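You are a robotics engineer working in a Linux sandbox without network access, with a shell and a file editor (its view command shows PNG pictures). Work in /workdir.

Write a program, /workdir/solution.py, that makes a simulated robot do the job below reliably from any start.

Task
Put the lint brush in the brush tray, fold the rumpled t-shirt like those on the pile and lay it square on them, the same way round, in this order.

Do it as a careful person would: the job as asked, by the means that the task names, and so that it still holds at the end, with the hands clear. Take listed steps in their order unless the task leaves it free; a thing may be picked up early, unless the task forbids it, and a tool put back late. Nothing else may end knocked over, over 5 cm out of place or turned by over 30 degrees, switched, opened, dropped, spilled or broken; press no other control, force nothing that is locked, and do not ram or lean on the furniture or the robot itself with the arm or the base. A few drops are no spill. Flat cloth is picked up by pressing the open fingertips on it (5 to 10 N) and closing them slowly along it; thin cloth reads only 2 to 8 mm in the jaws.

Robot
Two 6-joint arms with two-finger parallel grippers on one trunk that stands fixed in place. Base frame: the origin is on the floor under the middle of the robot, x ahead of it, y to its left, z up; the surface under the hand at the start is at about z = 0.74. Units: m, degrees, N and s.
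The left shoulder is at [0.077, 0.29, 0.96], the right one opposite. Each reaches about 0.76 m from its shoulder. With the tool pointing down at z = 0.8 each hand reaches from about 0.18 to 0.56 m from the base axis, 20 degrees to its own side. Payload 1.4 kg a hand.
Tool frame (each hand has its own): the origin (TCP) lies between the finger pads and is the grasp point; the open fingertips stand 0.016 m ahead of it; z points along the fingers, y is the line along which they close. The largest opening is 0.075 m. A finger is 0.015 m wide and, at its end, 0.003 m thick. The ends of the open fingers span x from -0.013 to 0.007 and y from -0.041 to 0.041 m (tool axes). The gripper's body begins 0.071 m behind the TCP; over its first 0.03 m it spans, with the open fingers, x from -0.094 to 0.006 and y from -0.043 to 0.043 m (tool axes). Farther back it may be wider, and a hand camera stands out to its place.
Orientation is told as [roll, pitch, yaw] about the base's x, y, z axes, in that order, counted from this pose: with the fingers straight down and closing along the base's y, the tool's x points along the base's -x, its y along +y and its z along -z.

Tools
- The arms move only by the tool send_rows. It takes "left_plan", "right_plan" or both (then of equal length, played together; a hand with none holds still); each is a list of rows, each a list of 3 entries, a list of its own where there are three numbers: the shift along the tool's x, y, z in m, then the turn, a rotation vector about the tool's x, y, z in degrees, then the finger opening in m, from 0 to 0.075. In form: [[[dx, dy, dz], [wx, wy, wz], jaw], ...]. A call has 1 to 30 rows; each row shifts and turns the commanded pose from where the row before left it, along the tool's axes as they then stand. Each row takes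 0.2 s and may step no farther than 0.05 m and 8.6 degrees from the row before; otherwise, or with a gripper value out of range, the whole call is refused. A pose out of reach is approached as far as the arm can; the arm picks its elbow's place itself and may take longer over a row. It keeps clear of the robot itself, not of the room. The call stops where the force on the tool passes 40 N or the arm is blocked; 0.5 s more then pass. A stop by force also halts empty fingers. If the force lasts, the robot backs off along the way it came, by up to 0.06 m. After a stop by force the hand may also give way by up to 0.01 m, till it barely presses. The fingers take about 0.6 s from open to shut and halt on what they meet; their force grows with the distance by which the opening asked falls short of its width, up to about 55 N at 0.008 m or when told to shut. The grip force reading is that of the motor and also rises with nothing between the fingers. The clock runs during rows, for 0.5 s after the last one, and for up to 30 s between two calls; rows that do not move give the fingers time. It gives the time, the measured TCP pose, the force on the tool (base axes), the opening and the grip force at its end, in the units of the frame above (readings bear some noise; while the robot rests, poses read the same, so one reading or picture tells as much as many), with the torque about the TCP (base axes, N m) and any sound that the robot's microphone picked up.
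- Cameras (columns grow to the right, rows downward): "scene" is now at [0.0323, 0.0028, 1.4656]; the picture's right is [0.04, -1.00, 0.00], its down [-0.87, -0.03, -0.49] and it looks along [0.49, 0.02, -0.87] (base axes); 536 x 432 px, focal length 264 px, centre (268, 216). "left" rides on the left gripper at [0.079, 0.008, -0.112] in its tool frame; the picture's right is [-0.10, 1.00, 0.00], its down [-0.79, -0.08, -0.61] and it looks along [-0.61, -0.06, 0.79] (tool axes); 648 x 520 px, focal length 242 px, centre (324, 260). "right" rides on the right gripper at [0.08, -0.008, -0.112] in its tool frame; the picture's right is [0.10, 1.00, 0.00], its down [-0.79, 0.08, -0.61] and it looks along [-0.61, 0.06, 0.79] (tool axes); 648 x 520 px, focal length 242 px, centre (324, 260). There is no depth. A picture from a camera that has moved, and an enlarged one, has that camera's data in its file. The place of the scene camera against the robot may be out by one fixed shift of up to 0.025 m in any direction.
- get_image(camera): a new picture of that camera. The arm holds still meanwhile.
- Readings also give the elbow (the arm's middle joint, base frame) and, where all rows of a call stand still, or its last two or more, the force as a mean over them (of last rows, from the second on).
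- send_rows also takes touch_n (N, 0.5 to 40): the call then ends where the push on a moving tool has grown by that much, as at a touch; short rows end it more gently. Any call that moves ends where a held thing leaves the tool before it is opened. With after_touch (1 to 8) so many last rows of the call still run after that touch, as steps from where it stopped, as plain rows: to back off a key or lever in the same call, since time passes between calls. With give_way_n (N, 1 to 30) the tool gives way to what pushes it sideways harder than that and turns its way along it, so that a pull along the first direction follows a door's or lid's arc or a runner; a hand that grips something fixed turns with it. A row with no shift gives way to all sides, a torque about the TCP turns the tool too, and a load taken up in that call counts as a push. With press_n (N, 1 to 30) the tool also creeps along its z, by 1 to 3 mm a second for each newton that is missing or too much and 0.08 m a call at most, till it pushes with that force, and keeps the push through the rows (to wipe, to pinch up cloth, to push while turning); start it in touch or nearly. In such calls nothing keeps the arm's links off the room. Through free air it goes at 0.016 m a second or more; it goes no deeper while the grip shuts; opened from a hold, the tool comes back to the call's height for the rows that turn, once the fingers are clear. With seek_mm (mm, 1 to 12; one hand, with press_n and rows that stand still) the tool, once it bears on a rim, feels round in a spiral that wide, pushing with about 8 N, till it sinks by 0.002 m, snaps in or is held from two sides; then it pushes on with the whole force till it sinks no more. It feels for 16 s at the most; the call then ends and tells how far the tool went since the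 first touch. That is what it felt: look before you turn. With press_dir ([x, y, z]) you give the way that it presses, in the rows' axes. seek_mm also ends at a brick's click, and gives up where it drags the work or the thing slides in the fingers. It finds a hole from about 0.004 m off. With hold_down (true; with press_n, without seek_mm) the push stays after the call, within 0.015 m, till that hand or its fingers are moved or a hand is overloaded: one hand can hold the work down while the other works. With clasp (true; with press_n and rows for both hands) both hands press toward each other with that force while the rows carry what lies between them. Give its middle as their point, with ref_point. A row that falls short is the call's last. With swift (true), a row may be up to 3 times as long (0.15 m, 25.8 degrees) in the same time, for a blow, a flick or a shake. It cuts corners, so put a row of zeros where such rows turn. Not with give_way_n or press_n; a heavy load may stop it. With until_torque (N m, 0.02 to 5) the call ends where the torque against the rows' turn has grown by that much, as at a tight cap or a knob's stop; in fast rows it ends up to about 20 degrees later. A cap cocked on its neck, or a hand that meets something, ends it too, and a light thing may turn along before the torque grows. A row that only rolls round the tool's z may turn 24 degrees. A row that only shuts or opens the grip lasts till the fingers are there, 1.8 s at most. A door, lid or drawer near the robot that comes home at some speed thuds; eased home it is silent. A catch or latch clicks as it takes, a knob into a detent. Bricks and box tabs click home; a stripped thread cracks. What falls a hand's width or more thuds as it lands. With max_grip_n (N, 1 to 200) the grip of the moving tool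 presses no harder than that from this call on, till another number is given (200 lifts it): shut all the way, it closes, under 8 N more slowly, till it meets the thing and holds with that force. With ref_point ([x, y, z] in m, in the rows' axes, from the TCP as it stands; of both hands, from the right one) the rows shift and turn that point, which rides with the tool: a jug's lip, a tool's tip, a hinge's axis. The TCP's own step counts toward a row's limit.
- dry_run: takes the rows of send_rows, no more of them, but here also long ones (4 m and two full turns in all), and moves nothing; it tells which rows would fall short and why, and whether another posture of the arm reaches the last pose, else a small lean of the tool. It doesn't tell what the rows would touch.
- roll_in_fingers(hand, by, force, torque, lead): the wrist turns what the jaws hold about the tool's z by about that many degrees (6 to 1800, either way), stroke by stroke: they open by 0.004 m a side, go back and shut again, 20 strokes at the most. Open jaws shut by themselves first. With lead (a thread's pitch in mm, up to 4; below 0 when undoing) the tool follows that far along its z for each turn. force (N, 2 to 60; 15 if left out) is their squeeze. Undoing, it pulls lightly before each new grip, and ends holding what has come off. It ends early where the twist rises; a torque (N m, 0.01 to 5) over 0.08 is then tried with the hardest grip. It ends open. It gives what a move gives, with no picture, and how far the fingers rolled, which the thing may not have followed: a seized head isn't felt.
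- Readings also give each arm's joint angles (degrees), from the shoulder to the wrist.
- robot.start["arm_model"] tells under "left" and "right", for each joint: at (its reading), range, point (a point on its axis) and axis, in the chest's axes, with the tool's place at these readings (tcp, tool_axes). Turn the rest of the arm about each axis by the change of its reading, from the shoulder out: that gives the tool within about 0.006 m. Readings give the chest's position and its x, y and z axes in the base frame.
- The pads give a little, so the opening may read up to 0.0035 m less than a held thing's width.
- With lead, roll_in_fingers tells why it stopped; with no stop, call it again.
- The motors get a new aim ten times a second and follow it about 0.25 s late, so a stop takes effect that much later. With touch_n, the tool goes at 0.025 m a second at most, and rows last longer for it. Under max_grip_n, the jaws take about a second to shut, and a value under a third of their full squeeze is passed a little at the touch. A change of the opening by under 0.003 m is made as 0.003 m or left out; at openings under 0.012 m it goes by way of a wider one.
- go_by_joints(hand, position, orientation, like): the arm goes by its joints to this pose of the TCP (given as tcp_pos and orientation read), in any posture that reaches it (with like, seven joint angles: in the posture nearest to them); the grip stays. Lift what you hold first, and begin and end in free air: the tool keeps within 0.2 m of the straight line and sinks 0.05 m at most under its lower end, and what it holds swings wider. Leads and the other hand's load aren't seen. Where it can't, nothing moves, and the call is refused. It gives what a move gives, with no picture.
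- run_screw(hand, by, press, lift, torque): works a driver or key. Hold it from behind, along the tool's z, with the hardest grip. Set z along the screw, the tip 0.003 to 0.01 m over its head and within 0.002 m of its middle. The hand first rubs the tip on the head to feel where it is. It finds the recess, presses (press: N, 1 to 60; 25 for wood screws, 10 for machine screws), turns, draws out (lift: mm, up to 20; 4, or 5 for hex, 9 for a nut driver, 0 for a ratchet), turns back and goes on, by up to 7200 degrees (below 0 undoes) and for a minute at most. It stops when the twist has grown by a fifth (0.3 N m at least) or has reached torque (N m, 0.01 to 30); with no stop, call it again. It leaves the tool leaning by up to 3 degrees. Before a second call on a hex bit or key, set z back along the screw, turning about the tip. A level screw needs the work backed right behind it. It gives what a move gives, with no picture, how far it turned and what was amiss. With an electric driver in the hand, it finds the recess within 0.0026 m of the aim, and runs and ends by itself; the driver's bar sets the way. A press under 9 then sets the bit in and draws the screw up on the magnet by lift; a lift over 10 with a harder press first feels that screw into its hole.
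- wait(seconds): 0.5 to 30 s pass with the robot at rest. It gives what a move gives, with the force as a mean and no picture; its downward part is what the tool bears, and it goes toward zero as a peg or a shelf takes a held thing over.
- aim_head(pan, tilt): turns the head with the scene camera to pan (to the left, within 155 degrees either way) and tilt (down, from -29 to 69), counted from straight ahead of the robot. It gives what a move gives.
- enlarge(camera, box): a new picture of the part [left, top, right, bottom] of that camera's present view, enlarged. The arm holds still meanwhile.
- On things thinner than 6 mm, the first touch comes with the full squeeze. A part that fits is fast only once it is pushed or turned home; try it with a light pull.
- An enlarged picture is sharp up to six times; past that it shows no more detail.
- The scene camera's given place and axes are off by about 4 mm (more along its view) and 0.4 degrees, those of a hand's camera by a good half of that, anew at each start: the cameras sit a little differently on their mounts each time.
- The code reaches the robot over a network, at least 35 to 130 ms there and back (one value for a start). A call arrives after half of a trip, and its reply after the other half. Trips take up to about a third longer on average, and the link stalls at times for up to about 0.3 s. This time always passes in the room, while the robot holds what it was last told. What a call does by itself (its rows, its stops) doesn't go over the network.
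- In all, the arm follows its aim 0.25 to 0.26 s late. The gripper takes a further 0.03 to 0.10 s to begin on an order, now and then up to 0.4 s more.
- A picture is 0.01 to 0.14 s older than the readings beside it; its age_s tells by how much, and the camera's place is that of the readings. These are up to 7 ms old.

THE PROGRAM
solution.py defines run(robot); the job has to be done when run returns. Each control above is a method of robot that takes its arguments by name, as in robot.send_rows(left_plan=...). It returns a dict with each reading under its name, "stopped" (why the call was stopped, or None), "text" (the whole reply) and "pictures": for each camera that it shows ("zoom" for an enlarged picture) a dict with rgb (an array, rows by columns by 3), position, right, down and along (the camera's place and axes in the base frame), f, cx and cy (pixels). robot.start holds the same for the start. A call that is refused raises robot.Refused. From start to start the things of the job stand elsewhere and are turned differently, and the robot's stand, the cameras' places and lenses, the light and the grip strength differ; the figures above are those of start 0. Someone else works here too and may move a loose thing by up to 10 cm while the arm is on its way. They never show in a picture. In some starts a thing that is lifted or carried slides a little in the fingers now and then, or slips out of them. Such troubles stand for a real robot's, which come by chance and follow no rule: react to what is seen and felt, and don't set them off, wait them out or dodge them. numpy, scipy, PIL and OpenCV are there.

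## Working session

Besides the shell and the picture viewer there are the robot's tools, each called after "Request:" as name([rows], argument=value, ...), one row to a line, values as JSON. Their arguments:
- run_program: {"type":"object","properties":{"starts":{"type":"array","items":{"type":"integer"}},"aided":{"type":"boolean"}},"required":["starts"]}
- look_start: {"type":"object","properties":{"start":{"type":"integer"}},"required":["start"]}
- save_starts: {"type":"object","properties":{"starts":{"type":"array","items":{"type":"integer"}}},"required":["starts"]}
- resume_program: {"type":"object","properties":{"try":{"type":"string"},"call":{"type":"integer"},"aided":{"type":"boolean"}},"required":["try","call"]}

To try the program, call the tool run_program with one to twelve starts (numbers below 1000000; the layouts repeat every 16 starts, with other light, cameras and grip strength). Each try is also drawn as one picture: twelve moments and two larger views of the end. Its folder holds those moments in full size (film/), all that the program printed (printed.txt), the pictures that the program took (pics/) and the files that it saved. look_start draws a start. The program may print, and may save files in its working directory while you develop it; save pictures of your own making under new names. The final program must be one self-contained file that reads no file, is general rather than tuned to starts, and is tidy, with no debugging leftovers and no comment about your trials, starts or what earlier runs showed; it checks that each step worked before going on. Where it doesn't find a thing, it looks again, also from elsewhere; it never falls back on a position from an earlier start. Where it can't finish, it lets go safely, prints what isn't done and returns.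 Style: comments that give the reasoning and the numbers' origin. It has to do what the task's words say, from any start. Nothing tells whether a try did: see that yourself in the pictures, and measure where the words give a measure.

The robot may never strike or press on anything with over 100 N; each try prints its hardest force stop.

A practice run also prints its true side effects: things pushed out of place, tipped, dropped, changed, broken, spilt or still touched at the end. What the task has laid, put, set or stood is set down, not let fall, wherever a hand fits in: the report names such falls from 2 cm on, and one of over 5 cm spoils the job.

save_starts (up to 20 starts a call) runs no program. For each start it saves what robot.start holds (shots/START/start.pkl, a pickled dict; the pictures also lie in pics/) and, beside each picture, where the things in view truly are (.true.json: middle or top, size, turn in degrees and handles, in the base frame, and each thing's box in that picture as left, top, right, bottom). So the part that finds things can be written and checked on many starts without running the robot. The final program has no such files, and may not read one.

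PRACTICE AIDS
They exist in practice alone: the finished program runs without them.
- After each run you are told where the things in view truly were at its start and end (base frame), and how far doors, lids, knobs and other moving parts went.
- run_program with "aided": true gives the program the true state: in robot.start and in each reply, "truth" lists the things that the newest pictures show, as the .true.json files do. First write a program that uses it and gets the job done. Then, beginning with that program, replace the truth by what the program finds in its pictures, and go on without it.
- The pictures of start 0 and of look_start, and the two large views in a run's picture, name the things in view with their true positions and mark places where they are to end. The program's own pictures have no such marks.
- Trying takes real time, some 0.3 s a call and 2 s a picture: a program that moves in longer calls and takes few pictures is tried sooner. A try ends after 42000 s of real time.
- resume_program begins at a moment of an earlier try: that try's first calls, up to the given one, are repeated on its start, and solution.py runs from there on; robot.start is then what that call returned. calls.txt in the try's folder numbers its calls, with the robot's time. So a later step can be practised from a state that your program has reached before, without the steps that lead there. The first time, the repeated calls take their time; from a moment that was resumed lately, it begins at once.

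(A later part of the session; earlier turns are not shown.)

```bash
cd /workdir; cat dev/core.py dev/motion.py
```

```text
import cv2
import numpy as np
from scipy.spatial.transform import Rotation

HANDS = ("left", "right")
TABLE = 0.74
TIP = 0.016
DOWN = np.diag([-1.0, 1.0, -1.0])
UP = np.array([0.0, 0.0, 1.0])


class Trouble(Exception):
    pass


def unit(v):
    v = np.asarray(v, float)
    return v / np.linalg.norm(v)


def heading(deg):
    return np.array([np.cos(np.radians(deg)), np.sin(np.radians(deg))])


def bearing(v):
    return float(np.degrees(np.arctan2(v[1], v[0])))


def wrap(deg, period=360.0):
    return (deg + period / 2) % period - period / 2


def at(xy, z):
    return np.array([xy[0], xy[1], z], float)


def spin(rotvec):
    return cv2.Rodrigues(np.asarray(rotvec, float))[0]


def tilt(lean, toward):
    """The turn that swings downward fingers by so many degrees toward a bearing."""
    dx, dy = heading(toward)
    return spin(np.radians(lean) * np.array([dy, -dx, 0.0]))


def attitude(yaw, lean=0.0, toward=0.0):
    """Fingers down, turned by yaw, then leaned so that they point toward a bearing."""
    return tilt(lean, toward) @ spin(np.radians(yaw) * UP) @ DOWN


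class Reach:
    """Closed-form joint angles of one arm, with its sizes taken from the robot's arm model."""

    def __init__(self, model, chest):
        point = np.array(model["point"]) + chest
        axes = np.array(model["tool_axes"]).T
        self.base = point[0, :2]
        self.shoulder = np.array([np.linalg.norm(point[1, :2] - self.base), point[1, 2]])
        self.upper = np.linalg.norm(point[3] - point[1])
        self.fore = np.linalg.norm(point[4] - point[3])
        wrist = point[6] + axes[:, 2] * ((point[5] - point[6]) @ axes[:, 2])
        self.neck = np.linalg.norm(wrist - point[4])
        self.tool = axes.T @ (np.array(model["tcp"]) + chest - wrist)
        self.limit = np.array(model["range"])[4:]
        self.bend0 = model["at"][4] - wrap(self._slope(point[4] - point[3]) - self._slope(wrist - point[4], point[4] - point[3]))

    @staticmethod
    def _slope(v, outward=None):
        outward = unit((v if outward is None else outward)[:2])
        return bearing([v[:2] @ outward, v[2]])

    def solve(self, p, R):
        """Stretch left in the arm (m) and the three wrist angles."""
        wrist = p - R @ self.tool
        out = at(unit(wrist[:2] - self.base), 0)
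        side = np.cross(UP, out)
        z = R[:, 2]
        u = unit([z @ out, z[2]])
        v = np.array([np.linalg.norm(wrist[:2] - self.base), wrist[2]]) - self.neck * u - self.shoulder
        d = np.linalg.norm(v)
        cos = (d * d + self.fore ** 2 - self.upper ** 2) / (2 * d * self.fore)
        fore = bearing(v) - np.degrees(np.arccos(np.clip(cos, -1, 1)))
        bend = wrap(fore - bearing(u) + self.bend0)
        swing = 90 + np.degrees(np.arcsin(np.clip(z @ side, -1, 1)))
        axis5 = -u[1] * out + u[0] * UP
        roll = np.degrees(np.arctan2(axis5 @ R[:, 1], -axis5 @ R[:, 0]))
        return self.upper + self.fore - d, np.array([bend, swing, roll]), d

    def slack(self, tip, R):
        """Stretch left in the arm with the fingertips at this pose; below zero it is out of reach."""
        slack, q, d = self.solve(tip - TIP * R[:, 2], R)
        inside = d > 0.13 and np.all(q > self.limit[:, 0] + 4) and np.all(q < self.limit[:, 1] - 4)
        return slack if inside else -1.0

    def toward(self, p):
        return bearing(p[:2] - self.base)

    def leaned(self, tip, R, lean):
        return tilt(lean, self.toward(tip)) @ R

    def lean(self, tip, R):
        """Least outward lean that reaches the pose with stretch to spare, else the best one."""
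        spare = np.clip(0.012 + 0.3 * (tip[2] - 0.82), 0.012, 0.045)
        best = -1.0, 0
        for lean in range(0, 121, 3):
            slack = self.slack(tip, self.leaned(tip, R, lean))
            if slack >= spare:
                return lean
            if slack > best[0] + 0.001:
                best = slack, lean
        return best[1]


# The hand as balls (x, y, z from the fingertips, radius): its camera, the gripper's body and the two ends of its rail.
HAND = np.array([[0.088, 0, -0.137, 0.026], [-0.018, 0, -0.066, 0.056], [-0.077, 0.03, -0.078, 0.033], [-0.077, -0.03, -0.078, 0.033]])
PLATFORM = np.array([0.152, 0.87])


def room(tip, R):
    """How far the hand stays from the platform that the arms stand on."""
    gap = np.maximum((tip + HAND[:, :3] @ R.T)[:, ::2] - PLATFORM, 0)
    return np.min(np.linalg.norm(gap, axis=1) - HAND[:, 3])


def project(pic, points):
    d = np.asarray(points, float) - pic["position"]
    depth = d @ pic["along"]
    return np.stack([pic["cx"] + pic["f"] * (d @ pic["right"]) / depth,
                     pic["cy"] + pic["f"] * (d @ pic["down"]) / depth], -1)


class Plan:
    """The scene picture redrawn as seen from straight above, for things at height z."""
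    CELL = 0.002

    def __init__(self, pic, z, area):
        self.pic, self.z, self.area = pic, z, area
        x0, x1, y0, y1 = area
        self.origin = np.array([x1, y1])
        rows, cols = np.mgrid[:round((x1 - x0) / self.CELL), :round((y1 - y0) / self.CELL)]
        self.xy = self.origin - self.CELL * np.stack([rows, cols], -1)
        uv = project(pic, np.dstack([self.xy, np.full(rows.shape, z)])).astype(np.float32) - 0.5
        h, w = pic["rgb"].shape[:2]
        self.seen = (uv[..., 0] >= 0) & (uv[..., 0] <= w - 1) & (uv[..., 1] >= 0) & (uv[..., 1] <= h - 1)
        self.rgb = cv2.remap(np.ascontiguousarray(pic["rgb"]), uv[..., 0], uv[..., 1], cv2.INTER_LINEAR)
        rgb = cv2.GaussianBlur(self.rgb.astype(np.float32), (0, 0), 0.8) + 4
        grey = rgb.mean(-1)
        table = np.median(rgb[self.seen & (grey >= np.percentile(grey[self.seen], 70))], axis=0)
        r, g, b = np.moveaxis(np.log(rgb / table), -1, 0)
        self.light = np.exp((r + g + b) / 3)
        self.blueness = b - r
        self.redness = r - (g + b) / 2
        self.blue = self.seen & (b - r > 0.28) & (b - g > 0.03)
        self.red = self.seen & (self.redness > 0.55)

    def cell(self, xy):
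        return (self.origin - np.asarray(xy)[..., :2]) / self.CELL

    def lift(self, xy, z):
        """Where a point drawn at xy really is if it lies at height z."""
        eye = np.asarray(self.pic["position"])
        return eye[:2] + (np.asarray(xy) - eye[:2]) * (eye[2] - z) / (eye[2] - self.z)


def disc(radius):
    n = 2 * round(radius / Plan.CELL) + 1
    return cv2.getStructuringElement(cv2.MORPH_ELLIPSE, (n, n))


def opened(mask, radius):
    return cv2.morphologyEx(mask.astype(np.uint8), cv2.MORPH_OPEN, disc(radius)) > 0


def closed(mask, radius):
    return cv2.morphologyEx(mask.astype(np.uint8), cv2.MORPH_CLOSE, disc(radius)) > 0


def grown(mask, radius):
    return cv2.dilate(mask.astype(np.uint8), disc(radius)) > 0


def blobs(mask, least):
    n, labels, stats, _ = cv2.connectedComponentsWithStats(mask.astype(np.uint8))
    order = np.argsort(-stats[1:, cv2.CC_STAT_AREA]) + 1
    return [labels == i for i in order if stats[i, cv2.CC_STAT_AREA] * Plan.CELL ** 2 >= least]


def filled(mask):
    contours, _ = cv2.findContours(mask.astype(np.uint8), cv2.RETR_EXTERNAL, cv2.CHAIN_APPROX_NONE)
    return cv2.drawContours(np.zeros(mask.shape, np.uint8), contours, -1, 1, -1) > 0


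def box_of(points):
    """Middle, bearing of the long side, length and width of the tightest rectangle."""
    middle, (a, b), angle = cv2.minAreaRect((points * 1000).astype(np.float32))
    if a < b:
        a, b, angle = b, a, angle + 90
    return np.array(middle) / 1000, wrap(angle, 180), a / 1000, b / 1000


BRUSH_TOP = 0.025
PAD_LENGTH = 0.091
PAD_TO_MIDDLE = 0.044


def find_pad(plan):
    """Middle, bearing and length of the brush's red pad, as drawn in the plan."""
    for pad in blobs(opened(plan.red, 0.004), 0.0008):
        centre, yaw, length, width = box_of(plan.xy[pad])
        if 0.06 < length < 0.16 and width < 0.085:
            return centre, yaw, length
    return None


def find_brush(plan):
    """Middle of the brush and the bearing from its handle to its head."""
    dark = plan.seen & (plan.light < 0.3) & ~plan.blue & ~plan.red
    pad = find_pad(plan)
    if pad:
        centre, yaw = plan.lift(pad[0], TABLE + BRUSH_TOP), pad[1]
        rel = plan.lift(plan.xy[dark], TABLE + BRUSH_TOP / 2) - centre
        along, beside = rel @ heading(yaw), np.abs(rel @ heading(yaw + 90))
        handle = along[(np.abs(along) > 0.06) & (np.abs(along) < 0.14) & (beside < 0.018)]
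        if len(handle) > 60:
            yaw = wrap(yaw + 180) if np.median(handle) > 0 else yaw
            return centre - PAD_TO_MIDDLE * heading(yaw), yaw
    # Pad down or on its side the brush is a dark bar, wider at the head.
    for blob in blobs(opened(closed(dark | plan.red, 0.004), 0.005), 0.003):
        points = plan.lift(plan.xy[blob], TABLE + BRUSH_TOP / 2)
        middle, yaw, length, width = box_of(points)
        if 0.16 < length < 0.23 and 0.025 < width < 0.075:
            return middle, yaw if (points.mean(0) - middle) @ heading(yaw) > 0 else wrap(yaw + 180)
    return None


TRAY_RIM = 0.024


def find_tray(plan):
    """Middle, bearing, length and width of the shallow grey tray."""
    around = cv2.GaussianBlur(cv2.dilate(cv2.medianBlur(plan.light, 5), np.ones((71, 71), np.uint8)), (0, 0), 10)
    dull = plan.seen & (plan.light < 0.72 * around) & ~grown(plan.blue, 0.004)
    for blob in blobs(opened(filled(closed(dull, 0.004)), 0.012), 0.015):
        middle, yaw, length, width = box_of(plan.lift(plan.xy[blob], TABLE + TRAY_RIM / 2))
        full = blob.sum() * Plan.CELL ** 2 / (length * width)
        if 0.2 < length < 0.34 and 0.08 < width < 0.18 and full > 0.8 and abs(np.median(plan.redness[blob])) < 0.4:
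            return middle, yaw, length, width
    return None
from core import *

OPEN = 0.075
WORK = (0.18, 0.94, -0.66, 0.49)
LEFTMOST = 0.457


class Grip:
    """A pinch astride an edge: one finger lands on the table, the other on the cloth."""

    def __init__(self, edge, inward, yaw, deep=0.012, opening=0.052, dip=0, lean=0, sweep=0.0):
        self.edge, self.inward, self.xy, self.sweep = edge, inward, edge + deep * inward, sweep * inward
        self.yaw, self.opening, self.dip, self.lean = yaw, opening, dip, lean

    def spot(self, shift, R):
        """Where the hand goes and how wide it opens: next to the wall or the platform it stays back and opens wider."""
        xy = self.xy + shift - self.sweep
        if xy[1] + self.opening / 2 > LEFTMOST:
            return np.array([xy[0], LEFTMOST - self.opening / 2]), self.opening
        while room(at(xy, TABLE - 0.015), R) < 0.014:
            xy = xy + [0.001, 0]
        return xy, min(self.opening + 2 * max((xy - self.xy - shift + self.sweep) @ self.inward, 0), OPEN)


class Body:
    """The robot, moved by fingertip poses in the base frame."""

    def __init__(self, robot):
        self.robot = robot
        self.now = robot.start
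        self.reach = {h: Reach(robot.start["arm_model"][h], robot.start["chest position"]) for h in HANDS}
        self.aim = {h: self.pose(h) for h in HANDS}
        self.jaw = {h: min(OPEN, self.width(h)) for h in HANDS}
        self.shifts = [np.zeros(2)]
        self.touch = {}

    def pose(self, hand):
        R = Rotation.from_euler("xyz", self.now[hand + "_orientation"], degrees=True).as_matrix() @ DOWN
        return np.array(self.now[hand + "_tcp_pos"]) + TIP * R[:, 2], R

    def offset(self):
        """What the hands' cameras have found so far of the scene camera's error."""
        return np.median(self.shifts, axis=0)

    def width(self, hand):
        return self.now[hand + "_width"]

    def play(self, tracks, **options):
        count = len(next(iter(tracks.values())))
        for first in range(0, count, 30):
            plans = {}
            for hand, track in tracks.items():
                p, R = self.aim[hand]
                rows = []
                for p2, R2, jaw in track[first:first + 30]:
                    shift = R.T @ (p2 - p - TIP * (R2[:, 2] - R[:, 2]))
                    turn = Rotation.from_matrix(R.T @ R2).as_rotvec(degrees=True)
                    rows.append([shift.tolist(), turn.tolist(), float(np.clip(jaw, 0, OPEN))])
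                    p, R = p2, R2
                plans[hand + "_plan"] = rows
            self.now = self.robot.send_rows(**plans, **options)
            short = any("out of reach" in key for key in self.now)
            for hand, track in tracks.items():
                p, R, self.jaw[hand] = track[first:first + 30][-1]
                self.aim[hand] = self.pose(hand) if self.now["stopped"] or short else (p, R)
            if self.now["stopped"] or short:
                return False
        return True

    def tracks(self, ways, step):
        """Rows through each hand's waypoints (position, attitude, jaw; None keeps the value)."""
        last = {h: (*self.aim[h], self.jaw[h]) for h in ways}
        tracks = {h: [] for h in ways}
        for k in range(len(next(iter(ways.values())))):
            goal = {h: [old if new is None else new for new, old in zip(ways[h][k], last[h])] for h in ways}
            spins = {h: Rotation.from_matrix(last[h][1].T @ goal[h][1]).as_rotvec() for h in ways}
            size = step[k] if isinstance(step, list) else step
            n = max(max(np.linalg.norm(goal[h][0] - last[h][0]) / size, np.degrees(np.linalg.norm(spins[h])) / 8.4) for h in ways)
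            n = max(1, int(np.ceil(n - 1e-6)))
            for h in ways:
                p, R, jaw = last[h]
                tracks[h] += [(p + (goal[h][0] - p) * s, R @ spin(spins[h] * s), jaw + (goal[h][2] - jaw) * s)
                              for s in np.arange(1, n + 1) / n]
                last[h] = tracks[h][-1]
        return tracks

    def go(self, ways, step=0.045, rest=0, **options):
        """Move through waypoints, leaning the fingers outward wherever the reach asks for it."""
        tracks = self.tracks({h: way if isinstance(way, list) else [way] for h, way in ways.items()}, step)
        for h, track in tracks.items():
            reach = self.reach[h]
            leans = np.array([reach.lean(p, R) for p, R, _ in track])
            rows = np.arange(len(track))
            leans = (leans - 5 * np.abs(rows[:, None] - rows)).max(1)
            tracks[h] = [(p, reach.leaned(p, R, lean), jaw) for (p, R, jaw), lean in zip(track, leans)]
        return self.play({h: track + track[-1:] * rest for h, track in self.tracks(tracks, 0.047).items()}, **options)

    def must(self, ways, **how):
        if not self.go(ways, **how):
            raise Trouble(self.now["stopped"] or "a pose was out of reach")

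    def settle(self, goals, within=0.003, tries=3):
        """The soft joints stop short of the aim; shift the aim by what is missing."""
        for _ in range(tries):
            miss = {h: goal - self.pose(h)[0] for h, goal in goals.items()}
            miss = {h: m for h, m in miss.items() if np.abs(m).max() >= within}
            if not miss or not self.play({h: [(self.aim[h][0] + np.clip(0.8 * m, -0.015, 0.015), self.aim[h][1], self.jaw[h])] for h, m in miss.items()}):
                break

    def jaws(self, hands, openings, **options):
        return self.play({h: [(*self.aim[h], jaw) for jaw in openings] for h in hands}, **options)

    def park(self, hands=HANDS):
        homes = {"left": (np.array([0.2, 0.33, 1.005]), attitude(0, 15), OPEN),
                 "right": (np.array([0.18, -0.48, 0.985]), attitude(-50, 10, -50), OPEN)}
        self.go({h: [(homes[h][0] + [0.1, 0, -0.02], *homes[h][1:]), homes[h]] for h in hands})

    def give_up_hold(self):
        """Lower whatever is still held, let go and draw both hands back."""
        holding = [h for h in HANDS if self.jaw[h] < 0.005 and self.width(h) > 0.001]
        if holding:
            self.go({h: (at(np.maximum(self.aim[h][0][:2], [0.27, -1]), TABLE + 0.012), None, None) for h in holding}, step=0.02)
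        self.jaws(HANDS, [0.045])
        low = [h for h in HANDS if self.aim[h][0][2] < 0.9]
        if low:
            self.go({h: (at(np.maximum(self.aim[h][0][:2], [0.27, -1]), 0.91), None, None) for h in low})
        for h in sorted(HANDS, key=lambda h: abs(self.aim[h][0][1] - self.reach[h].base[1])):
            self.park([h])

    def face_table(self):
        self.now = self.robot.aim_head(pan=-3, tilt=57)
        self.view = self.robot.get_image(camera="scene")["pictures"]["scene"]

    def look(self, area=WORK):
        """Plan of the table from an enlarged scene picture that just covers it."""
        corners = [(x, y, TABLE) for x in area[:2] for y in area[2:]]
        uv = project(self.view, corners)
        h, w = self.view["rgb"].shape[:2]
        box = np.r_[np.clip(uv.min(0) - 4, 0, [w, h]), np.clip(uv.max(0) + 4, 0, [w, h])]
        pic = self.robot.enlarge(camera="scene", box=[int(v) for v in box])["pictures"]["zoom"]
        return Plan(dict(pic, position=pic["position"] + np.array([0.004, 0.001, -0.013])), TABLE + 0.005, area)

    def glance(self, hand, xy, z=TABLE + 0.005, size=0.12):
        pic = self.robot.get_image(camera=hand)["pictures"][hand]
        return Plan(pic, z, (xy[0] - size, xy[0] + size, xy[1] - size, xy[1] + size))

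    def level(self, hand, xy, grip, surface=TABLE):
        """An attitude that reaches the spot and leans only about the closing line, but for the outer finger's dip."""
        reach = self.reach[hand]
        outward = 1 if abs(wrap(grip.yaw - reach.toward(xy))) < 90 else -1
        options = [tilt(grip.dip, bearing(grip.inward)) @ attitude(grip.yaw, outward * lean, grip.yaw) for lean in sorted(range(grip.lean or -30, 57, 2), key=abs)]
        score = [min(reach.slack(at(xy, surface + 0.05), R) - 0.014, reach.slack(at(xy, surface), R) - 0.008,
                     room(at(xy, surface - 0.015), R) - 0.012, 0) for R in options]
        return options[int(np.argmax(score))]

    def hover(self, grips, z=TABLE + 0.045):
        """Bring the hands over their spots, well clear of the platform that the arms stand on."""
        ways = {}
        for h, (xy, R, opening) in grips.items():
            p = self.aim[h][0]
            ways[h] = [(np.array([max(p[0], 0.3, xy[0] - 0.05), p[1], min(p[2], 0.95)]), None, opening),
                       (np.array([max(xy[0] - 0.01, 0.25), xy[1] + 0.13 * (self.reach[h].base[1] - xy[1]), z + 0.05]), R, None), (at(xy, z), R, None)]
        self.must(ways)

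    def pinch(self, spots, surface=TABLE, force=6, openings={}, sweeps={}):
        """Press the hovering, open fingertips on the cloth and close them. Returns the hands that got nothing."""
        above = {}
        for h, xy in spots.items():
            R = self.aim[h][1]
            above[h] = at(xy - 0.025 * R[:2, 2], surface + 0.022 + abs(R[2, 1]) * self.jaw[h] / 2)
        self.play(self.tracks({h: [(above[h] + self.aim[h][0] - self.pose(h)[0], None, openings.get(h))] for h in spots}, 0.03))
        self.settle(above, tries=2)
        self.play(self.tracks({h: [(self.aim[h][0] - 0.024 * UP, None, None)] for h in spots}, 0.013))
        miss = {}
        for h, xy in spots.items():
            p, R = self.pose(h)
            line = unit(at(R[:2, 1], 0))
            miss[h] = line * np.clip(1.4 * (at(xy, 0) - p) @ line, -0.02, 0.02) + 1.25 * at(sweeps.get(h, (0, 0)), 0)
            if room(self.aim[h][0] + miss[h] - 0.02 * UP, R) < 0.012 and miss[h][0] < 0:
                del miss[h]
        pressed = self.press_shut(list(spots), surface, force, miss=miss, slow=any(np.any(v) for v in sweeps.values()))
        return [h for h in spots if not pressed or not 0.001 < self.width(h) < 0.025]

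    def press_shut(self, hands, surface, force, lift=0.07, miss={}, slow=False):
        """Press the open fingertips down, close them slowly and lift."""
        down = unit(sum(-self.aim[h][1][2] for h in hands))
        # Each row: the part of the sideways shift made, and the part of the way to a gap of 14 mm (above 1: shut).
        rows = [(0, 0)] * 4 + ([(0.3, 0), (0.6, 0), (0.8, 0.1), (1, 0.25), (1, 0.4), (1, 0.55), (1, 0.7), (1, 0.85), (1, 1)] if slow else [(0.55, 0.375), (1, 0.69), (1, 1)]) + [(1, 1.1)] * 3
        for attempt in range(3):
            tracks = {}
            for h in hands:
                (p, R), wide = self.aim[h], self.jaw[h] - 0.014
                # The lower finger of a dipped hand would rise off the table as it closes: the hand sinks by as much.
                tracks[h] = [(p + shift * miss.get(h, 0) - (0.0002 * (i + 1) + shut * wide / 2 * abs(R[2, 1])) * UP, R, 0 if shut > 1 else self.jaw[h] - shut * wide)
                             for i, (shift, shut) in enumerate(rows)]
            pressed = self.play(tracks, press_n=force, press_dir=down.tolist(), max_grip_n=35)
            if pressed:
                break
            # Cloth that gives between the fingers can end the call early, as if it had been lost: press again and finish.
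            self.jaw.update({h: min(self.width(h), OPEN) for h in hands})
            rows, miss = [(0, 0)] * 3 + [(0, 1)] + [(0, 1.1)] * 3, {}
        self.touch.update({h: self.pose(h)[0] for h in hands})
        self.play(self.tracks({h: [(self.aim[h][0] + lift * UP, None, 0)] for h in hands}, 0.035))
        low = [h for h in hands if self.pose(h)[0][2] < self.touch[h][2] + 0.012]
        if low:
            self.play({h: [(self.aim[h][0] + 0.03 * UP, self.aim[h][1], 0)] for h in low})
        for h in hands:
            p, R = self.aim[h]
            crept = R @ down
            self.aim[h] = p + crept * (self.pose(h)[0][2] + 0.003 - p[2]) / crept[2], R
        return pressed

    def release(self, sweeps, opening=0.025):
        """Open, brush the edge that stood in the jaws flat by the given sweep, and draw back."""
        ways = {}
        for h, sweep in sweeps.items():
            p, R = self.aim[h]
            away = unit(UP - R[:, 2])
            swept = p + at(sweep, 0.002)
            ways[h] = [(p + 0.0005 * UP, R, opening), (p + 0.001 * UP, R, opening), (swept, R, opening),
                       (swept + 0.04 * away, R, opening), (swept + 0.09 * away, R, opening)]
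        self.go(ways, step=[0.02, 0.02, 0.012, 0.02, 0.045])
```

```bash
cd /workdir; cat dev/shape.py dev/cloth.py dev/dbg.py
```

```text
from brush import *

PILE_TOP = TABLE + 0.04
X, Y = np.array([1.0, 0.0]), np.array([0.0, 1.0])


def outline(plan, mask):
    contours, _ = cv2.findContours(mask.astype(np.uint8), cv2.RETR_EXTERNAL, cv2.CHAIN_APPROX_NONE)
    c = max(contours, key=len)[:, 0]
    return plan.xy[c[:, 1], c[:, 0]]


def find_pile(plan):
    parts = blobs(opened(filled(plan.blue), 0.008), 0.04)
    def fullness(blob):
        _, _, a, b = box_of(plan.xy[blob])
        return blob.sum() * Plan.CELL ** 2 / (a * b)
    return max(parts, key=fullness)


def shirt_mask(plan, pile):
    return filled(blobs(opened(closed(plan.blue, 0.002) & ~grown(pile, 0.006), 0.004), 0.02)[0])


def find_collar(edge, toward):
    """The two collar points: ends of the hull's side that spans the neck hollow."""
    hull = np.sort(cv2.convexHull(np.round(edge * 1000).astype(np.int32), returnPoints=False)[:, 0])
    centre = edge.mean(0)
    best = None
    for i, j in zip(hull, np.roll(hull, -1)):
        a, b = edge[i], edge[j]
        span = np.linalg.norm(b - a)
        if not 0.12 < span < 0.21:
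            continue
        out = unit([b[1] - a[1], a[0] - b[0]])
        out *= np.sign(out @ (a - centre))
        between = edge[i:j] if i < j else np.r_[edge[i:], edge[:j]]
        depth = ((a - between) @ out).max()
        if 0.008 < depth < 0.05 and out @ toward > 0.7 and (best is None or out @ toward > best[0]):
            best = out @ toward, a, b, out
    return best and best[1:]


def ends_of_line(plan, mask, point, direction):
    s = np.arange(-0.8, 0.8, 0.001)
    pts = point + s[:, None] * direction
    rc = np.round(plan.cell(pts)).astype(int)
    ok = (rc >= 0).all(1) & (rc < mask.shape).all(1)
    inside = pts[ok][mask[rc[ok, 0], rc[ok, 1]]]
    return inside[0], inside[-1]


def fit_line(points):
    vx, vy, x, y = cv2.fitLine(points.astype(np.float32) * 1000, cv2.DIST_HUBER, 2, 0.01, 0.01)[:, 0]
    return np.array([x, y]) / 1000, np.array([vx, vy], float)


def walk(edge, start, end):
    """The outline from one of its points to another, the short way round."""
    n = len(edge)
    step = 1 if (end - start) % n < n / 2 else -1
    return edge[(start + step * np.arange((step * (end - start)) % n + 1)) % n]


def peaks(edge, reach=12):
    """How far each point of the outline stands out from the chord between its neighbours."""
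    before, after = np.roll(edge, reach, 0), np.roll(edge, -reach, 0)
    chord = after - before
    normal = np.c_[chord[:, 1], -chord[:, 0]] / np.maximum(np.linalg.norm(chord, axis=1), 1e-6)[:, None]
    normal *= np.sign(np.sum(normal * (edge - edge.mean(0))))
    return np.sum((edge - before) * normal, 1)


def side_line(plan, mask, ys, end):
    point, axis = fit_line(np.array([ends_of_line(plan, mask, y * Y, X)[end] for y in ys]))
    return point, axis * np.sign(axis[1])


class FarSide:
    """The far side of a shirt that lies across the table with its hem at the left."""

    def __init__(self, plan, mask):
        self.edge = edge = outline(plan, mask)
        self.corner = edge[np.argmax(edge @ [0.8, 1])]
        self.point, self.axis = side_line(plan, mask, self.corner[1] - np.linspace(0.04, 0.32, 25), 1)
        self.across = np.array([self.axis[1], -self.axis[0]])
        inward, up = (self.point - edge) @ self.across, (self.corner - edge) @ self.axis
        tip = int(np.argmax(0.5 * up - inward))
        sharp = peaks(edge)
        collar = int(np.argmax(np.where((inward > 0.11) & (inward < 0.23) & (up > 0.5), sharp + 0.1 * up - 0.02 * inward, -1)))
        self.top = walk(edge, collar, tip)
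        self.tip, self.collar = edge[tip], edge[collar]
        self.sharp, self.inward, self.length = sharp[collar], inward[collar], up[collar]

    def shoulder(self, inward):
        """The point of the shoulder's edge that lies so far inside the side seam."""
        return self.top[np.argmin(np.abs((self.point - self.top) @ self.across - inward))]


def sight(plan, near, pile, guess):
    """The shift that carries the scene camera's plan onto a hand camera's plan of the same cloth."""
    rgb = cv2.GaussianBlur(near.rgb.astype(np.float32), (0, 0), 0.8) + 4
    colour, grey = np.log(rgb[..., 2] / rgb[..., 0]), rgb.mean(-1)
    table = near.seen & (near.xy[..., 0] - guess[0] > 0.18)
    cloth = colour > np.mean(np.percentile(colour[table], [6, 94]))
    finger = ~cloth & (grey < 0.42 * np.percentile(grey[table & ~cloth], 90))
    middle = near.xy.mean((0, 1))
    weight = np.exp(-0.5 * np.sum((near.xy - middle) ** 2, -1) / 0.06 ** 2) * ~grown(opened(finger, 0.002) | ~table, 0.004)
    for z in (TABLE, PILE_TOP):
        weight *= ~pile.covers(near.lift(near.xy, z) - guess, 0.012)
    n = 20
    row, col = np.round(plan.cell(near.origin - guess)).astype(int)
    pad = 200
    known = np.pad(plan.blue, pad)[pad + row - n:pad + row + cloth.shape[0] + n, pad + col - n:pad + col + cloth.shape[1] + n]
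    wrong = cv2.matchTemplate(known.astype(np.float32), (weight * (1 - 2 * cloth)).astype(np.float32), cv2.TM_CCORR) + np.sum(weight * cloth)
    shifts = near.origin - plan.origin + Plan.CELL * (np.moveaxis(np.mgrid[-n:n + 1, -n:n + 1], 0, -1) + [row, col])
    cost = wrong * Plan.CELL ** 2 + 0.4 * np.sum((shifts - guess) ** 2, -1)
    best = np.unravel_index(np.argmin(cost), cost.shape)
    return shifts[best], wrong[best] / weight.sum()


class Pile:
    def __init__(self, plan):
        self.mask = find_pile(plan)
        self.edge = plan.lift(outline(plan, self.mask), PILE_TOP - 0.008)
        self.middle, self.yaw, self.length, self.width = box_of(self.edge)

    def covers(self, xy, margin=0.0):
        rel = xy - self.middle
        return (np.abs(rel @ heading(self.yaw)) < self.length / 2 + margin) & (np.abs(rel @ heading(self.yaw + 90)) < self.width / 2 + margin)
from shape import *

LENGTH, BODY, WIDTH = 0.677, 0.5, 0.286
FLAP = (BODY - WIDTH) / 2


def take(body, plan, pile, grips, surface=TABLE, force=6):
    """Each hand checks its spot with its own camera, then pinches."""
    todo, spots, openings = list(grips), {}, {}
    for attempt in range(3):
        over = {}
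        for h in todo:
            R = body.level(h, np.maximum(grips[h].xy - grips[h].sweep + body.offset(), [0.235, -1]), grips[h], surface)
            xy, opening = grips[h].spot(body.offset(), R)
            over[h] = xy, R, opening
        if attempt:
            body.must({h: (at(xy, surface + 0.05), R, opening) for h, (xy, R, opening) in over.items()})
        else:
            body.hover(over, surface + 0.05)
        for h in todo:
            shift, wrong = sight(plan, body.glance(h, over[h][0], plan.z), pile, body.offset())
            body.robot.log('sight', h, grips[h].xy.round(3), shift.round(3), round(wrong, 3))
            if not attempt and wrong < 0.04 and over[h][1][2, 2] < -0.93:
                body.shifts.append(shift)
            if wrong > 0.08:
                shift = body.offset()
            if len(body.shifts) > 4:
                shift = body.offset() + np.clip(shift - body.offset(), -0.008, 0.008)
            spots[h], openings[h] = grips[h].spot(shift, over[h][1])
        todo = body.pinch({h: spots[h] for h in todo}, surface, force + 2 * attempt, openings, {h: grips[h].sweep for h in todo})
        if not todo:
            return {h: xy + grips[h].sweep for h, xy in spots.items()}
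    raise Trouble("the fingers got no cloth")


class Line:
    """The shirt held along y between both hands, as on a clothes line."""

    def __init__(self, body, span, yaws, left=0.412):
        self.body, self.span, self.yaws, self.left = body, span, yaws, left

    def move(self, path, step=0.04, rest=0, **how):
        """path: x, z and how much shorter than the taut span the line is there."""
        ways = {h: [] for h in HANDS}
        for x, z, ease in path:
            pitch = np.clip(220 * (z - 0.95), 0, 75) - np.clip(200 * (0.34 - x), 0, 20)
            for h, y in (("left", self.left), ("right", self.left - self.span + ease)):
                ways[h].append((np.array([x, y, z]), tilt(pitch, 0) @ attitude(self.yaws[h]), None))
        self.last = path[-1]
        self.body.must(ways, step=step, rest=rest, **how)

    def measured(self):
        return self.body.pose("left")[0][1] - self.body.pose("right")[0][1]

    def tighten(self, lag):
        """Draw the hands apart till the cloth holds them back by this much more than the joints' friction does."""
        free = self.span - self.measured()
        for _ in range(7):
            self.span += 0.02
            self.move([self.last], step=0.02, rest=1)
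            held = self.span - self.measured() - free
            self.body.robot.log('span', round(self.span, 3), round(free, 3), round(held, 3))
            if held > lag - 0.004:
                break
        self.span += lag - held


def lay(body, line, lag=0.018, near=0.252, out=0.7, mid=0.63, top=1.32):
    line.move([(0.52, top - 0.05, 0.03), (0.52, top, 0)], rest=1)
    line.tighten(lag)
    body.robot.get_image(camera="scene")
    line.move([(0.5, top + 0.01, 0), (out, top - 0.02, 0), (mid, 1.13, 0.005), (near + 0.09, 0.85, lag), (near, 0.785, lag + 0.015), (near, 0.752, lag + 0.02)],
              step=[0.02, 0.047, 0.047, 0.04, 0.03, 0.02])
    body.release({"left": 0.008 * Y, "right": -0.008 * Y})
    body.park()


def spread(body, pile, from_tip=0.19, inset=0.012, hem_in=0.06, band_yaw=125, **how):
    plan = body.look()
    plan = Plan(plan.pic, TABLE + 0.025, plan.area)
    mask = shirt_mask(plan, pile.mask)
    edge = outline(plan, mask)
    tip = edge[np.argmax(edge @ [0.6, 1])]
    shoulder = ends_of_line(plan, mask, tip - from_tip * Y, X)[1] - inset * X
    for attempt in range(3):
        spot = shoulder + body.offset() - 0.015 * attempt * X
        R = attitude(band_yaw)
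        body.hover({"right": (spot, R, 0.055)}, TABLE + 0.06)
        body.glance("right", spot)
        if not body.pinch({"right": spot}, force=4):
            break
    else:
        raise Trouble("the fingers got no cloth")
    body.must({"right": [(at(shoulder + [0.02, 0.0], 0.83), None, None), (np.array([0.6, -0.13, 0.87]), attitude(band_yaw * 0.8), None)]})
    plan = body.look()
    mask = shirt_mask(plan, pile.mask)
    edge = outline(plan, mask)
    corner = edge[np.argmax(edge @ [-1, 1])]
    hem = ends_of_line(plan, mask, corner - hem_in * Y, X)[0]
    take(body, plan, pile, {"left": Grip(hem, X, 50, 0.008, 0.05, dip=3)})
    line = Line(body, 0.55, {"left": -20, "right": -75 if band_yaw < 60 else 10})
    body.must({"left": (np.array([0.38, 0.3, 0.95]), attitude(15), None), "right": (np.array([0.56, -0.14, 0.97]), attitude(line.yaws["right"]), None)})
    lay(body, line, **how)


def turn_over(body, pile, right_yaw=15, line_yaws=(-20, 50), **how):
    plan = body.look()
    mask = shirt_mask(plan, pile.mask)
    side = FarSide(plan, mask)
    if side.sharp > 0.009 and 0.13 < side.inward < 0.225:
        shoulder = side.top[np.argmin(np.abs(np.linalg.norm(side.top - side.collar, axis=1) - 0.084))]
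    else:
        shoulder = side.shoulder(0.09)
    hem = ends_of_line(plan, mask, side.corner - 0.088 * side.across, side.axis)[1]
    turned = bearing(side.across)
    body.robot.log('turn', 'area', round(mask.sum() * Plan.CELL ** 2, 4), side.collar, *np.round([side.sharp, side.inward, side.length, turned], 3), hem, shoulder)
    take(body, plan, pile, {"left": Grip(hem, -side.axis, min(turned, 0) - 14, dip=3), "right": Grip(shoulder, side.axis, turned + right_yaw, 0.009, 0.046)})
    line = Line(body, min(np.linalg.norm(hem - shoulder) - 0.045, 0.6), dict(zip(HANDS, line_yaws)))
    line.move([(0.53, 0.93, 0.01)])
    lay(body, line, **how)


def arch(start, end, tuck, bulge=0.25, count=8):
    """Path of a folded edge: it hangs straight down from the fingers while the cloth peels off and settles."""
    half = np.linalg.norm(end - start) / 2 + tuck
    path = []
    for t in np.linspace(-1, 1, count + 1)[1:]:
        q = np.array([t, 1 - abs(t)])
        q += bulge * (unit(q) - q)
        path.append(at((start + end) / 2 + q[0] * (end - start) / 2, TABLE + 0.01 + 0.005 * (t + 1) + 0.92 * half * q[1]))
    return path


def fold_far(body, pile, width=0.28, bulge=0.25, slack=0.002):
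    plan = body.look()
    mask = shirt_mask(plan, pile.mask)
    edge = outline(plan, mask)
    low, high = np.percentile(edge[:, 1], [1, 99])
    point, axis = side_line(plan, mask, np.linspace(low + 0.06, high - 0.05, 25), 0)
    across = np.array([axis[1], -axis[0]])
    collar = find_collar(edge, -axis)
    corner, tip = (edge[np.argmax(edge @ d)] for d in (across + axis, across - 0.5 * axis))
    top = walk(edge, int(np.argmax(edge @ (across - 0.5 * axis))), int(np.argmax(edge @ -axis)))
    top = top[np.linalg.norm(top - tip, axis=1) > 0.022]
    top = top[top[:, 0] < 0.69]
    body.robot.log('far', point.round(3), round(bearing(axis), 1), 'collar', collar and [round((c - point) @ across, 3) for c in collar[:2]], 'corner', corner, 'tip', tip, top[0])
    grips = {"left": Grip(corner - 0.016 * across, -axis, 5, 0.008, 0.045), "right": Grip(top[0], axis, 22, 0.006, 0.04)}
    spots = take(body, plan, pile, grips)
    ways, sweeps = {}, {}
    for h, out in (("left", axis), ("right", -axis)):
        beyond = (grips[h].xy - point) @ across - width - 0.004
        end = spots[h] - 2 * beyond * across - slack * out
        ways[h] = [(p, tilt(15 * (1 - k / 3.5), 0) @ attitude(grips[h].yaw * (1 - k / 7)), None) for k, p in enumerate(arch(spots[h], end, 0, bulge))]
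        sweeps[h] = -0.015 * across
    body.must({h: way[1:] for h, way in ways.items()}, step=0.025)
    body.release(sweeps)
    body.park()


def strip_of(plan, mask):
    edge = outline(plan, mask)
    low, high = np.percentile(edge[:, 1], [1, 99])
    ys = np.linspace(low + 0.05, high - 0.04, 25)
    (near, a), (far, b) = side_line(plan, mask, ys, 0), side_line(plan, mask, ys, 1)
    axis = unit(a + b)
    return edge, (near, a), (far, b), axis, np.array([axis[1], -axis[0]])


def pleat(body, pile, grip_y=0.24, hem_y=0.135):
    """Draw the hem into the right hand's reach; the slack goes into a loose pleat."""
    plan = body.look()
    mask = shirt_mask(plan, pile.mask)
    edge, near, far, axis, across = strip_of(plan, mask)
    sides = ends_of_line(plan, mask, near[0] + (grip_y - near[0][1]) * near[1], across)
    middle = (sides[0] + sides[1]) / 2
    collar, hem = ends_of_line(plan, mask, middle, axis)
    body.robot.log('strip', round(bearing(near[1]), 1), round(bearing(far[1]), 1), round((far[0] - near[0]) @ across, 3), collar, hem)
    grips = {"left": Grip(sides[1], -across, bearing(across) - 90, dip=5), "right": Grip(sides[0] - 0.07 * near[1], across, bearing(across) + 90, dip=5, lean=26)}
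    spots = take(body, plan, pile, grips)
    draw = hem[1] - hem_y
    turns = {h: body.aim[h][1] for h in HANDS}
    body.must({h: [(at(spots[h] - part * draw * axis, z), turns[h], None) for part, z in ((0.15, 0.815), (0.4, 0.84), (0.75, 0.83), (1, 0.79), (1, 0.775))] for h in HANDS}, step=0.03)
    body.release({"left": 0.008 * across, "right": -0.008 * across})
    body.park()
    return collar, axis, (hem - collar) @ axis


def fold_hem(body, pile, strip, short=0.033, inside=0.038, pull=0.07):
    collar, axis, length = strip
    across = np.array([axis[1], -axis[0]])
    plan = body.look()
    mask = shirt_mask(plan, pile.mask)
    edge = outline(plan, mask)
    corners = {h: edge[np.argmax(edge @ (axis + sign * 0.7 * across))] for h, sign in (("left", 1), ("right", -1))}
    along = unit(corners["left"] - corners["right"])
    inward = np.array([along[1], -along[0]])
    ends = {h: ends_of_line(plan, mask, corners[h] + sign * inside * along, -inward)[1] for h, sign in (("left", -1), ("right", 1))}
    body.robot.log('hem', corners, ends)
    spots = take(body, plan, pile, {"right": Grip(ends["right"], inward, bearing(along), 0.014, 0.055, dip=3)})
    body.must({"right": (None, tilt(42, 90) @ tilt(8, 180) @ attitude(25), None)})
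    spots.update(take(body, plan, pile, {"left": Grip(ends["left"], inward, bearing(along) - 10, 0.014, 0.055, dip=4)}))
    span = np.linalg.norm(spots["left"] - spots["right"]) + 0.002
    base = collar + body.offset()

    def go(stops, step, move=body.must, **how):
        move({h: [(at(base + up * axis + sign * span / 2 * across, z), tilt(lean, 90) @ tilt(back, 180) @ attitude(35) if h == "right" else attitude(-30, 25, -90), None)
                       for up, z, lean, back in stops] for h, sign in (("left", 1), ("right", -1))}, step=step, **how)

    land = short + 0.036
    half = (length - short) / 2
    fold = short + half
    go([(fold + 0.01, 0.87, 42, 8), (fold + 0.04, 1.0, 45, 0), (fold + 0.05, TABLE + half + pull, 50, 0)], 0.035, body.go)
    body.robot.get_image(camera="scene")
    go([(fold + 0.015, TABLE + half - 0.01, 45, 0), (fold - 0.45 * half, TABLE + 0.7 * half, 30, 0), (land + 0.03, TABLE + 0.1, 10, 8), (land, TABLE + 0.055, 5, 10), (land, TABLE + 0.025, 5, 10)], [0.03, 0.035, 0.035, 0.025, 0.02])
    body.release({h: -0.025 * axis for h in HANDS})
    body.park()


def stack(body, pile, below=0.048):
    plan = body.look()
    plan = Plan(plan.pic, TABLE + 0.008, plan.area)
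    mask = shirt_mask(plan, pile.mask)
    edge, near, far, axis, across = strip_of(plan, mask)
    shoulder = ends_of_line(plan, mask, near[0] + 0.02 * across, axis)[0]
    side = ends_of_line(plan, mask, shoulder + below * axis, across)[0]
    top = ends_of_line(plan, mask, far[0] - 0.035 * across, axis)[0]
    grips = {"left": Grip(side, across, bearing(across) - 85, 0.014, 0.056, dip=6), "right": Grip(top, axis, bearing(across) + 5, 0.027, 0.075, dip=6)}
    body.robot.log('packet', round(bearing(axis), 1), round((far[0] - near[0]) @ across, 3), round(np.ptp(edge @ axis), 3), side, top)
    spots = take(body, plan, pile, {"left": grips["left"]})
    body.must({"left": (None, tilt(42, -90) @ attitude(-80), None)})
    spots.update(take(body, plan, pile, {"right": grips["right"]}))
    # Where the gripped points belong: the packet turned over and laid on the pile, middle on middle.
    middle = (edge @ across).mean() * across + ((edge @ axis).max() + (edge @ axis).min()) / 2 * axis
    ahead = heading(wrap(pile.yaw, 180))
    left = np.array([-ahead[1], ahead[0]])
    goals = {h: pile.middle + body.offset() - ((g.xy - middle) @ axis) * ahead - ((g.xy - middle) @ across) * left for h, g in grips.items()}
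    hang = (edge @ axis).max() - np.mean([g.xy @ axis for g in grips.values()])
    carry(body, spots, goals, hang, ahead)


def carry(body, spots, goals, hang, ahead):
    span = np.linalg.norm(spots["right"] - spots["left"]) - 0.004
    mid = (spots["left"] + spots["right"]) / 2
    first = bearing(spots["right"] - spots["left"])
    end = (goals["left"] + goals["right"]) / 2
    last = bearing(goals["right"] - goals["left"])
    body.robot.log('carry', spots, goals, round(hang, 3))

    def go(stops, step, **how):
        ways = {h: [] for h in HANDS}
        for xy, z, turn, left_yaw, right_yaw in stops:
            ways["left"].append((at(xy - span / 2 * heading(turn), z), tilt(42, -90) @ attitude(left_yaw), None))
            ways["right"].append((at(xy + span / 2 * heading(turn), z), attitude(right_yaw), None))
        body.must(ways, step=step, **how)

    high = PILE_TOP + hang + 0.035
    near = end - (hang - 0.01) * ahead
    go([(mid + [0, 0.03], 0.88, first, -70, 5), (mid + [0, 0.1], 1.03, first, -35, 0), (mid + [0, 0.08], high, first, -10, 0)], 0.035)
    body.robot.get_image(camera="scene")
    go([(np.array([0.33, -0.26]), high, -45, -10, -45), (end * [0, 1] + [0.3, 0], high, last, 0, -85), (near, high, last, 0, -85)], 0.03, rest=2)
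    body.robot.get_image(camera="scene")
    body.robot.get_image(camera="right")
    go([(near, high - 0.03, last, 0, -85), (near + 0.04 * ahead, high - 0.07, last, 0, -85), (end - 0.04 * ahead, PILE_TOP + 0.1, last, 5, -85),
        (end, PILE_TOP + 0.06, last, 5, -85), (end, PILE_TOP + 0.03, last, 5, -85)], 0.025)
    body.robot.get_image(camera="scene")
    body.robot.get_image(camera="right")
    body.release({"left": 0.03 * heading(126), "right": 0.04 * ahead}, opening=0.03)
    body.go({"left": (np.array([0.3, 0.0, 0.98]), attitude(-45), None)})
    body.park()
import sys,time,pickle,json,numpy as np
class Spy:
    """logs every call to log.txt"""
    def __init__(s,robot):
        s._r=robot;s.Refused=robot.Refused;s.start=dict(robot.start);s.n=0;s.t0=time.time();s.truth=robot.start.get('truth')
        s.f=open('log.txt','w',buffering=1)
        if 'arm_model' not in s.start: s.start['arm_model']=pickle.load(open('/workdir/shots/0/start.pkl','rb'))['arm_model']
        s.body=None
    def log(s,*a): print(*a,file=s.f)
    def shirt(s):
        for t in s.truth or []:
            if t['name']=='cleanroom t-shirt': return t
    def __getattr__(s,name):
        fn=getattr(s._r,name)
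        def call(**kw):
            r=fn(**kw);s.n+=1
            if r.get('truth'): s.truth=r['truth']
            o={k:(len(v) if 'plan' in k else v) for k,v in kw.items()}
            s.log(f'#{s.n} {name} {o} t={r.get("clock")} real={time.time()-s.t0:.0f}',*(['STOP',r['stopped']] if r.get('stopped') else []),*[f'!!{k}: {v}' for k,v in r.items() if 'reach' in k or 'sound' in k or 'short' in k])
            if name=='send_rows':
                for h in('left','right'):
                    if h+'_plan' in kw: s.log('     ',h[0],r[h+'_tcp_pos'],r[h+'_orientation'],'F',r[h+'_wrist_force'],'w',r[h+'_width'],'g',r[h+'_gripper_force'])
            if name in('enlarge','get_image') and kw['camera']=='scene' and r.get('truth') and s.shirt():
                t=s.shirt();s.log('      shirt',t.get('own_corners'),'neck',t.get('neck'),'open',t.get('lies_open'),'top',t.get('top_z'),{k:v for k,v in t.items() if k not in('own_corners','neck','lies_open','top_z','corners','box','name','centre')})
            if name=='enlarge' and r.get('truth'): s.log('      things',[(t['name'][:10],t.get('centre') or t.get('top'),t.get('yaw'),t.get('tilt'),t.get('size')) for t in r['truth'] if t['name']!='cleanroom t-shirt'])
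            return r
        return call
def which(robot):
    import os
    return int(os.getcwd().split('start')[-1].split('_')[0])
def state(body,tag):
    pickle.dump(dict(aim=body.aim,jaw=body.jaw,view=body.view,shifts=body.shifts,pile=getattr(body,"pile",None),n=body.robot.n),open(f'state_{tag}.pkl','wb'));body.robot.log('== state',tag,'after call',body.robot.n)
def restore(body,path):
    d=pickle.load(open(path,'rb'));body.aim=d['aim'];body.jaw=d['jaw'];body.view=d["view"];body.shifts=d.get("shifts",[np.array([0,.003])]*3);body.pile=d["pile"]
```

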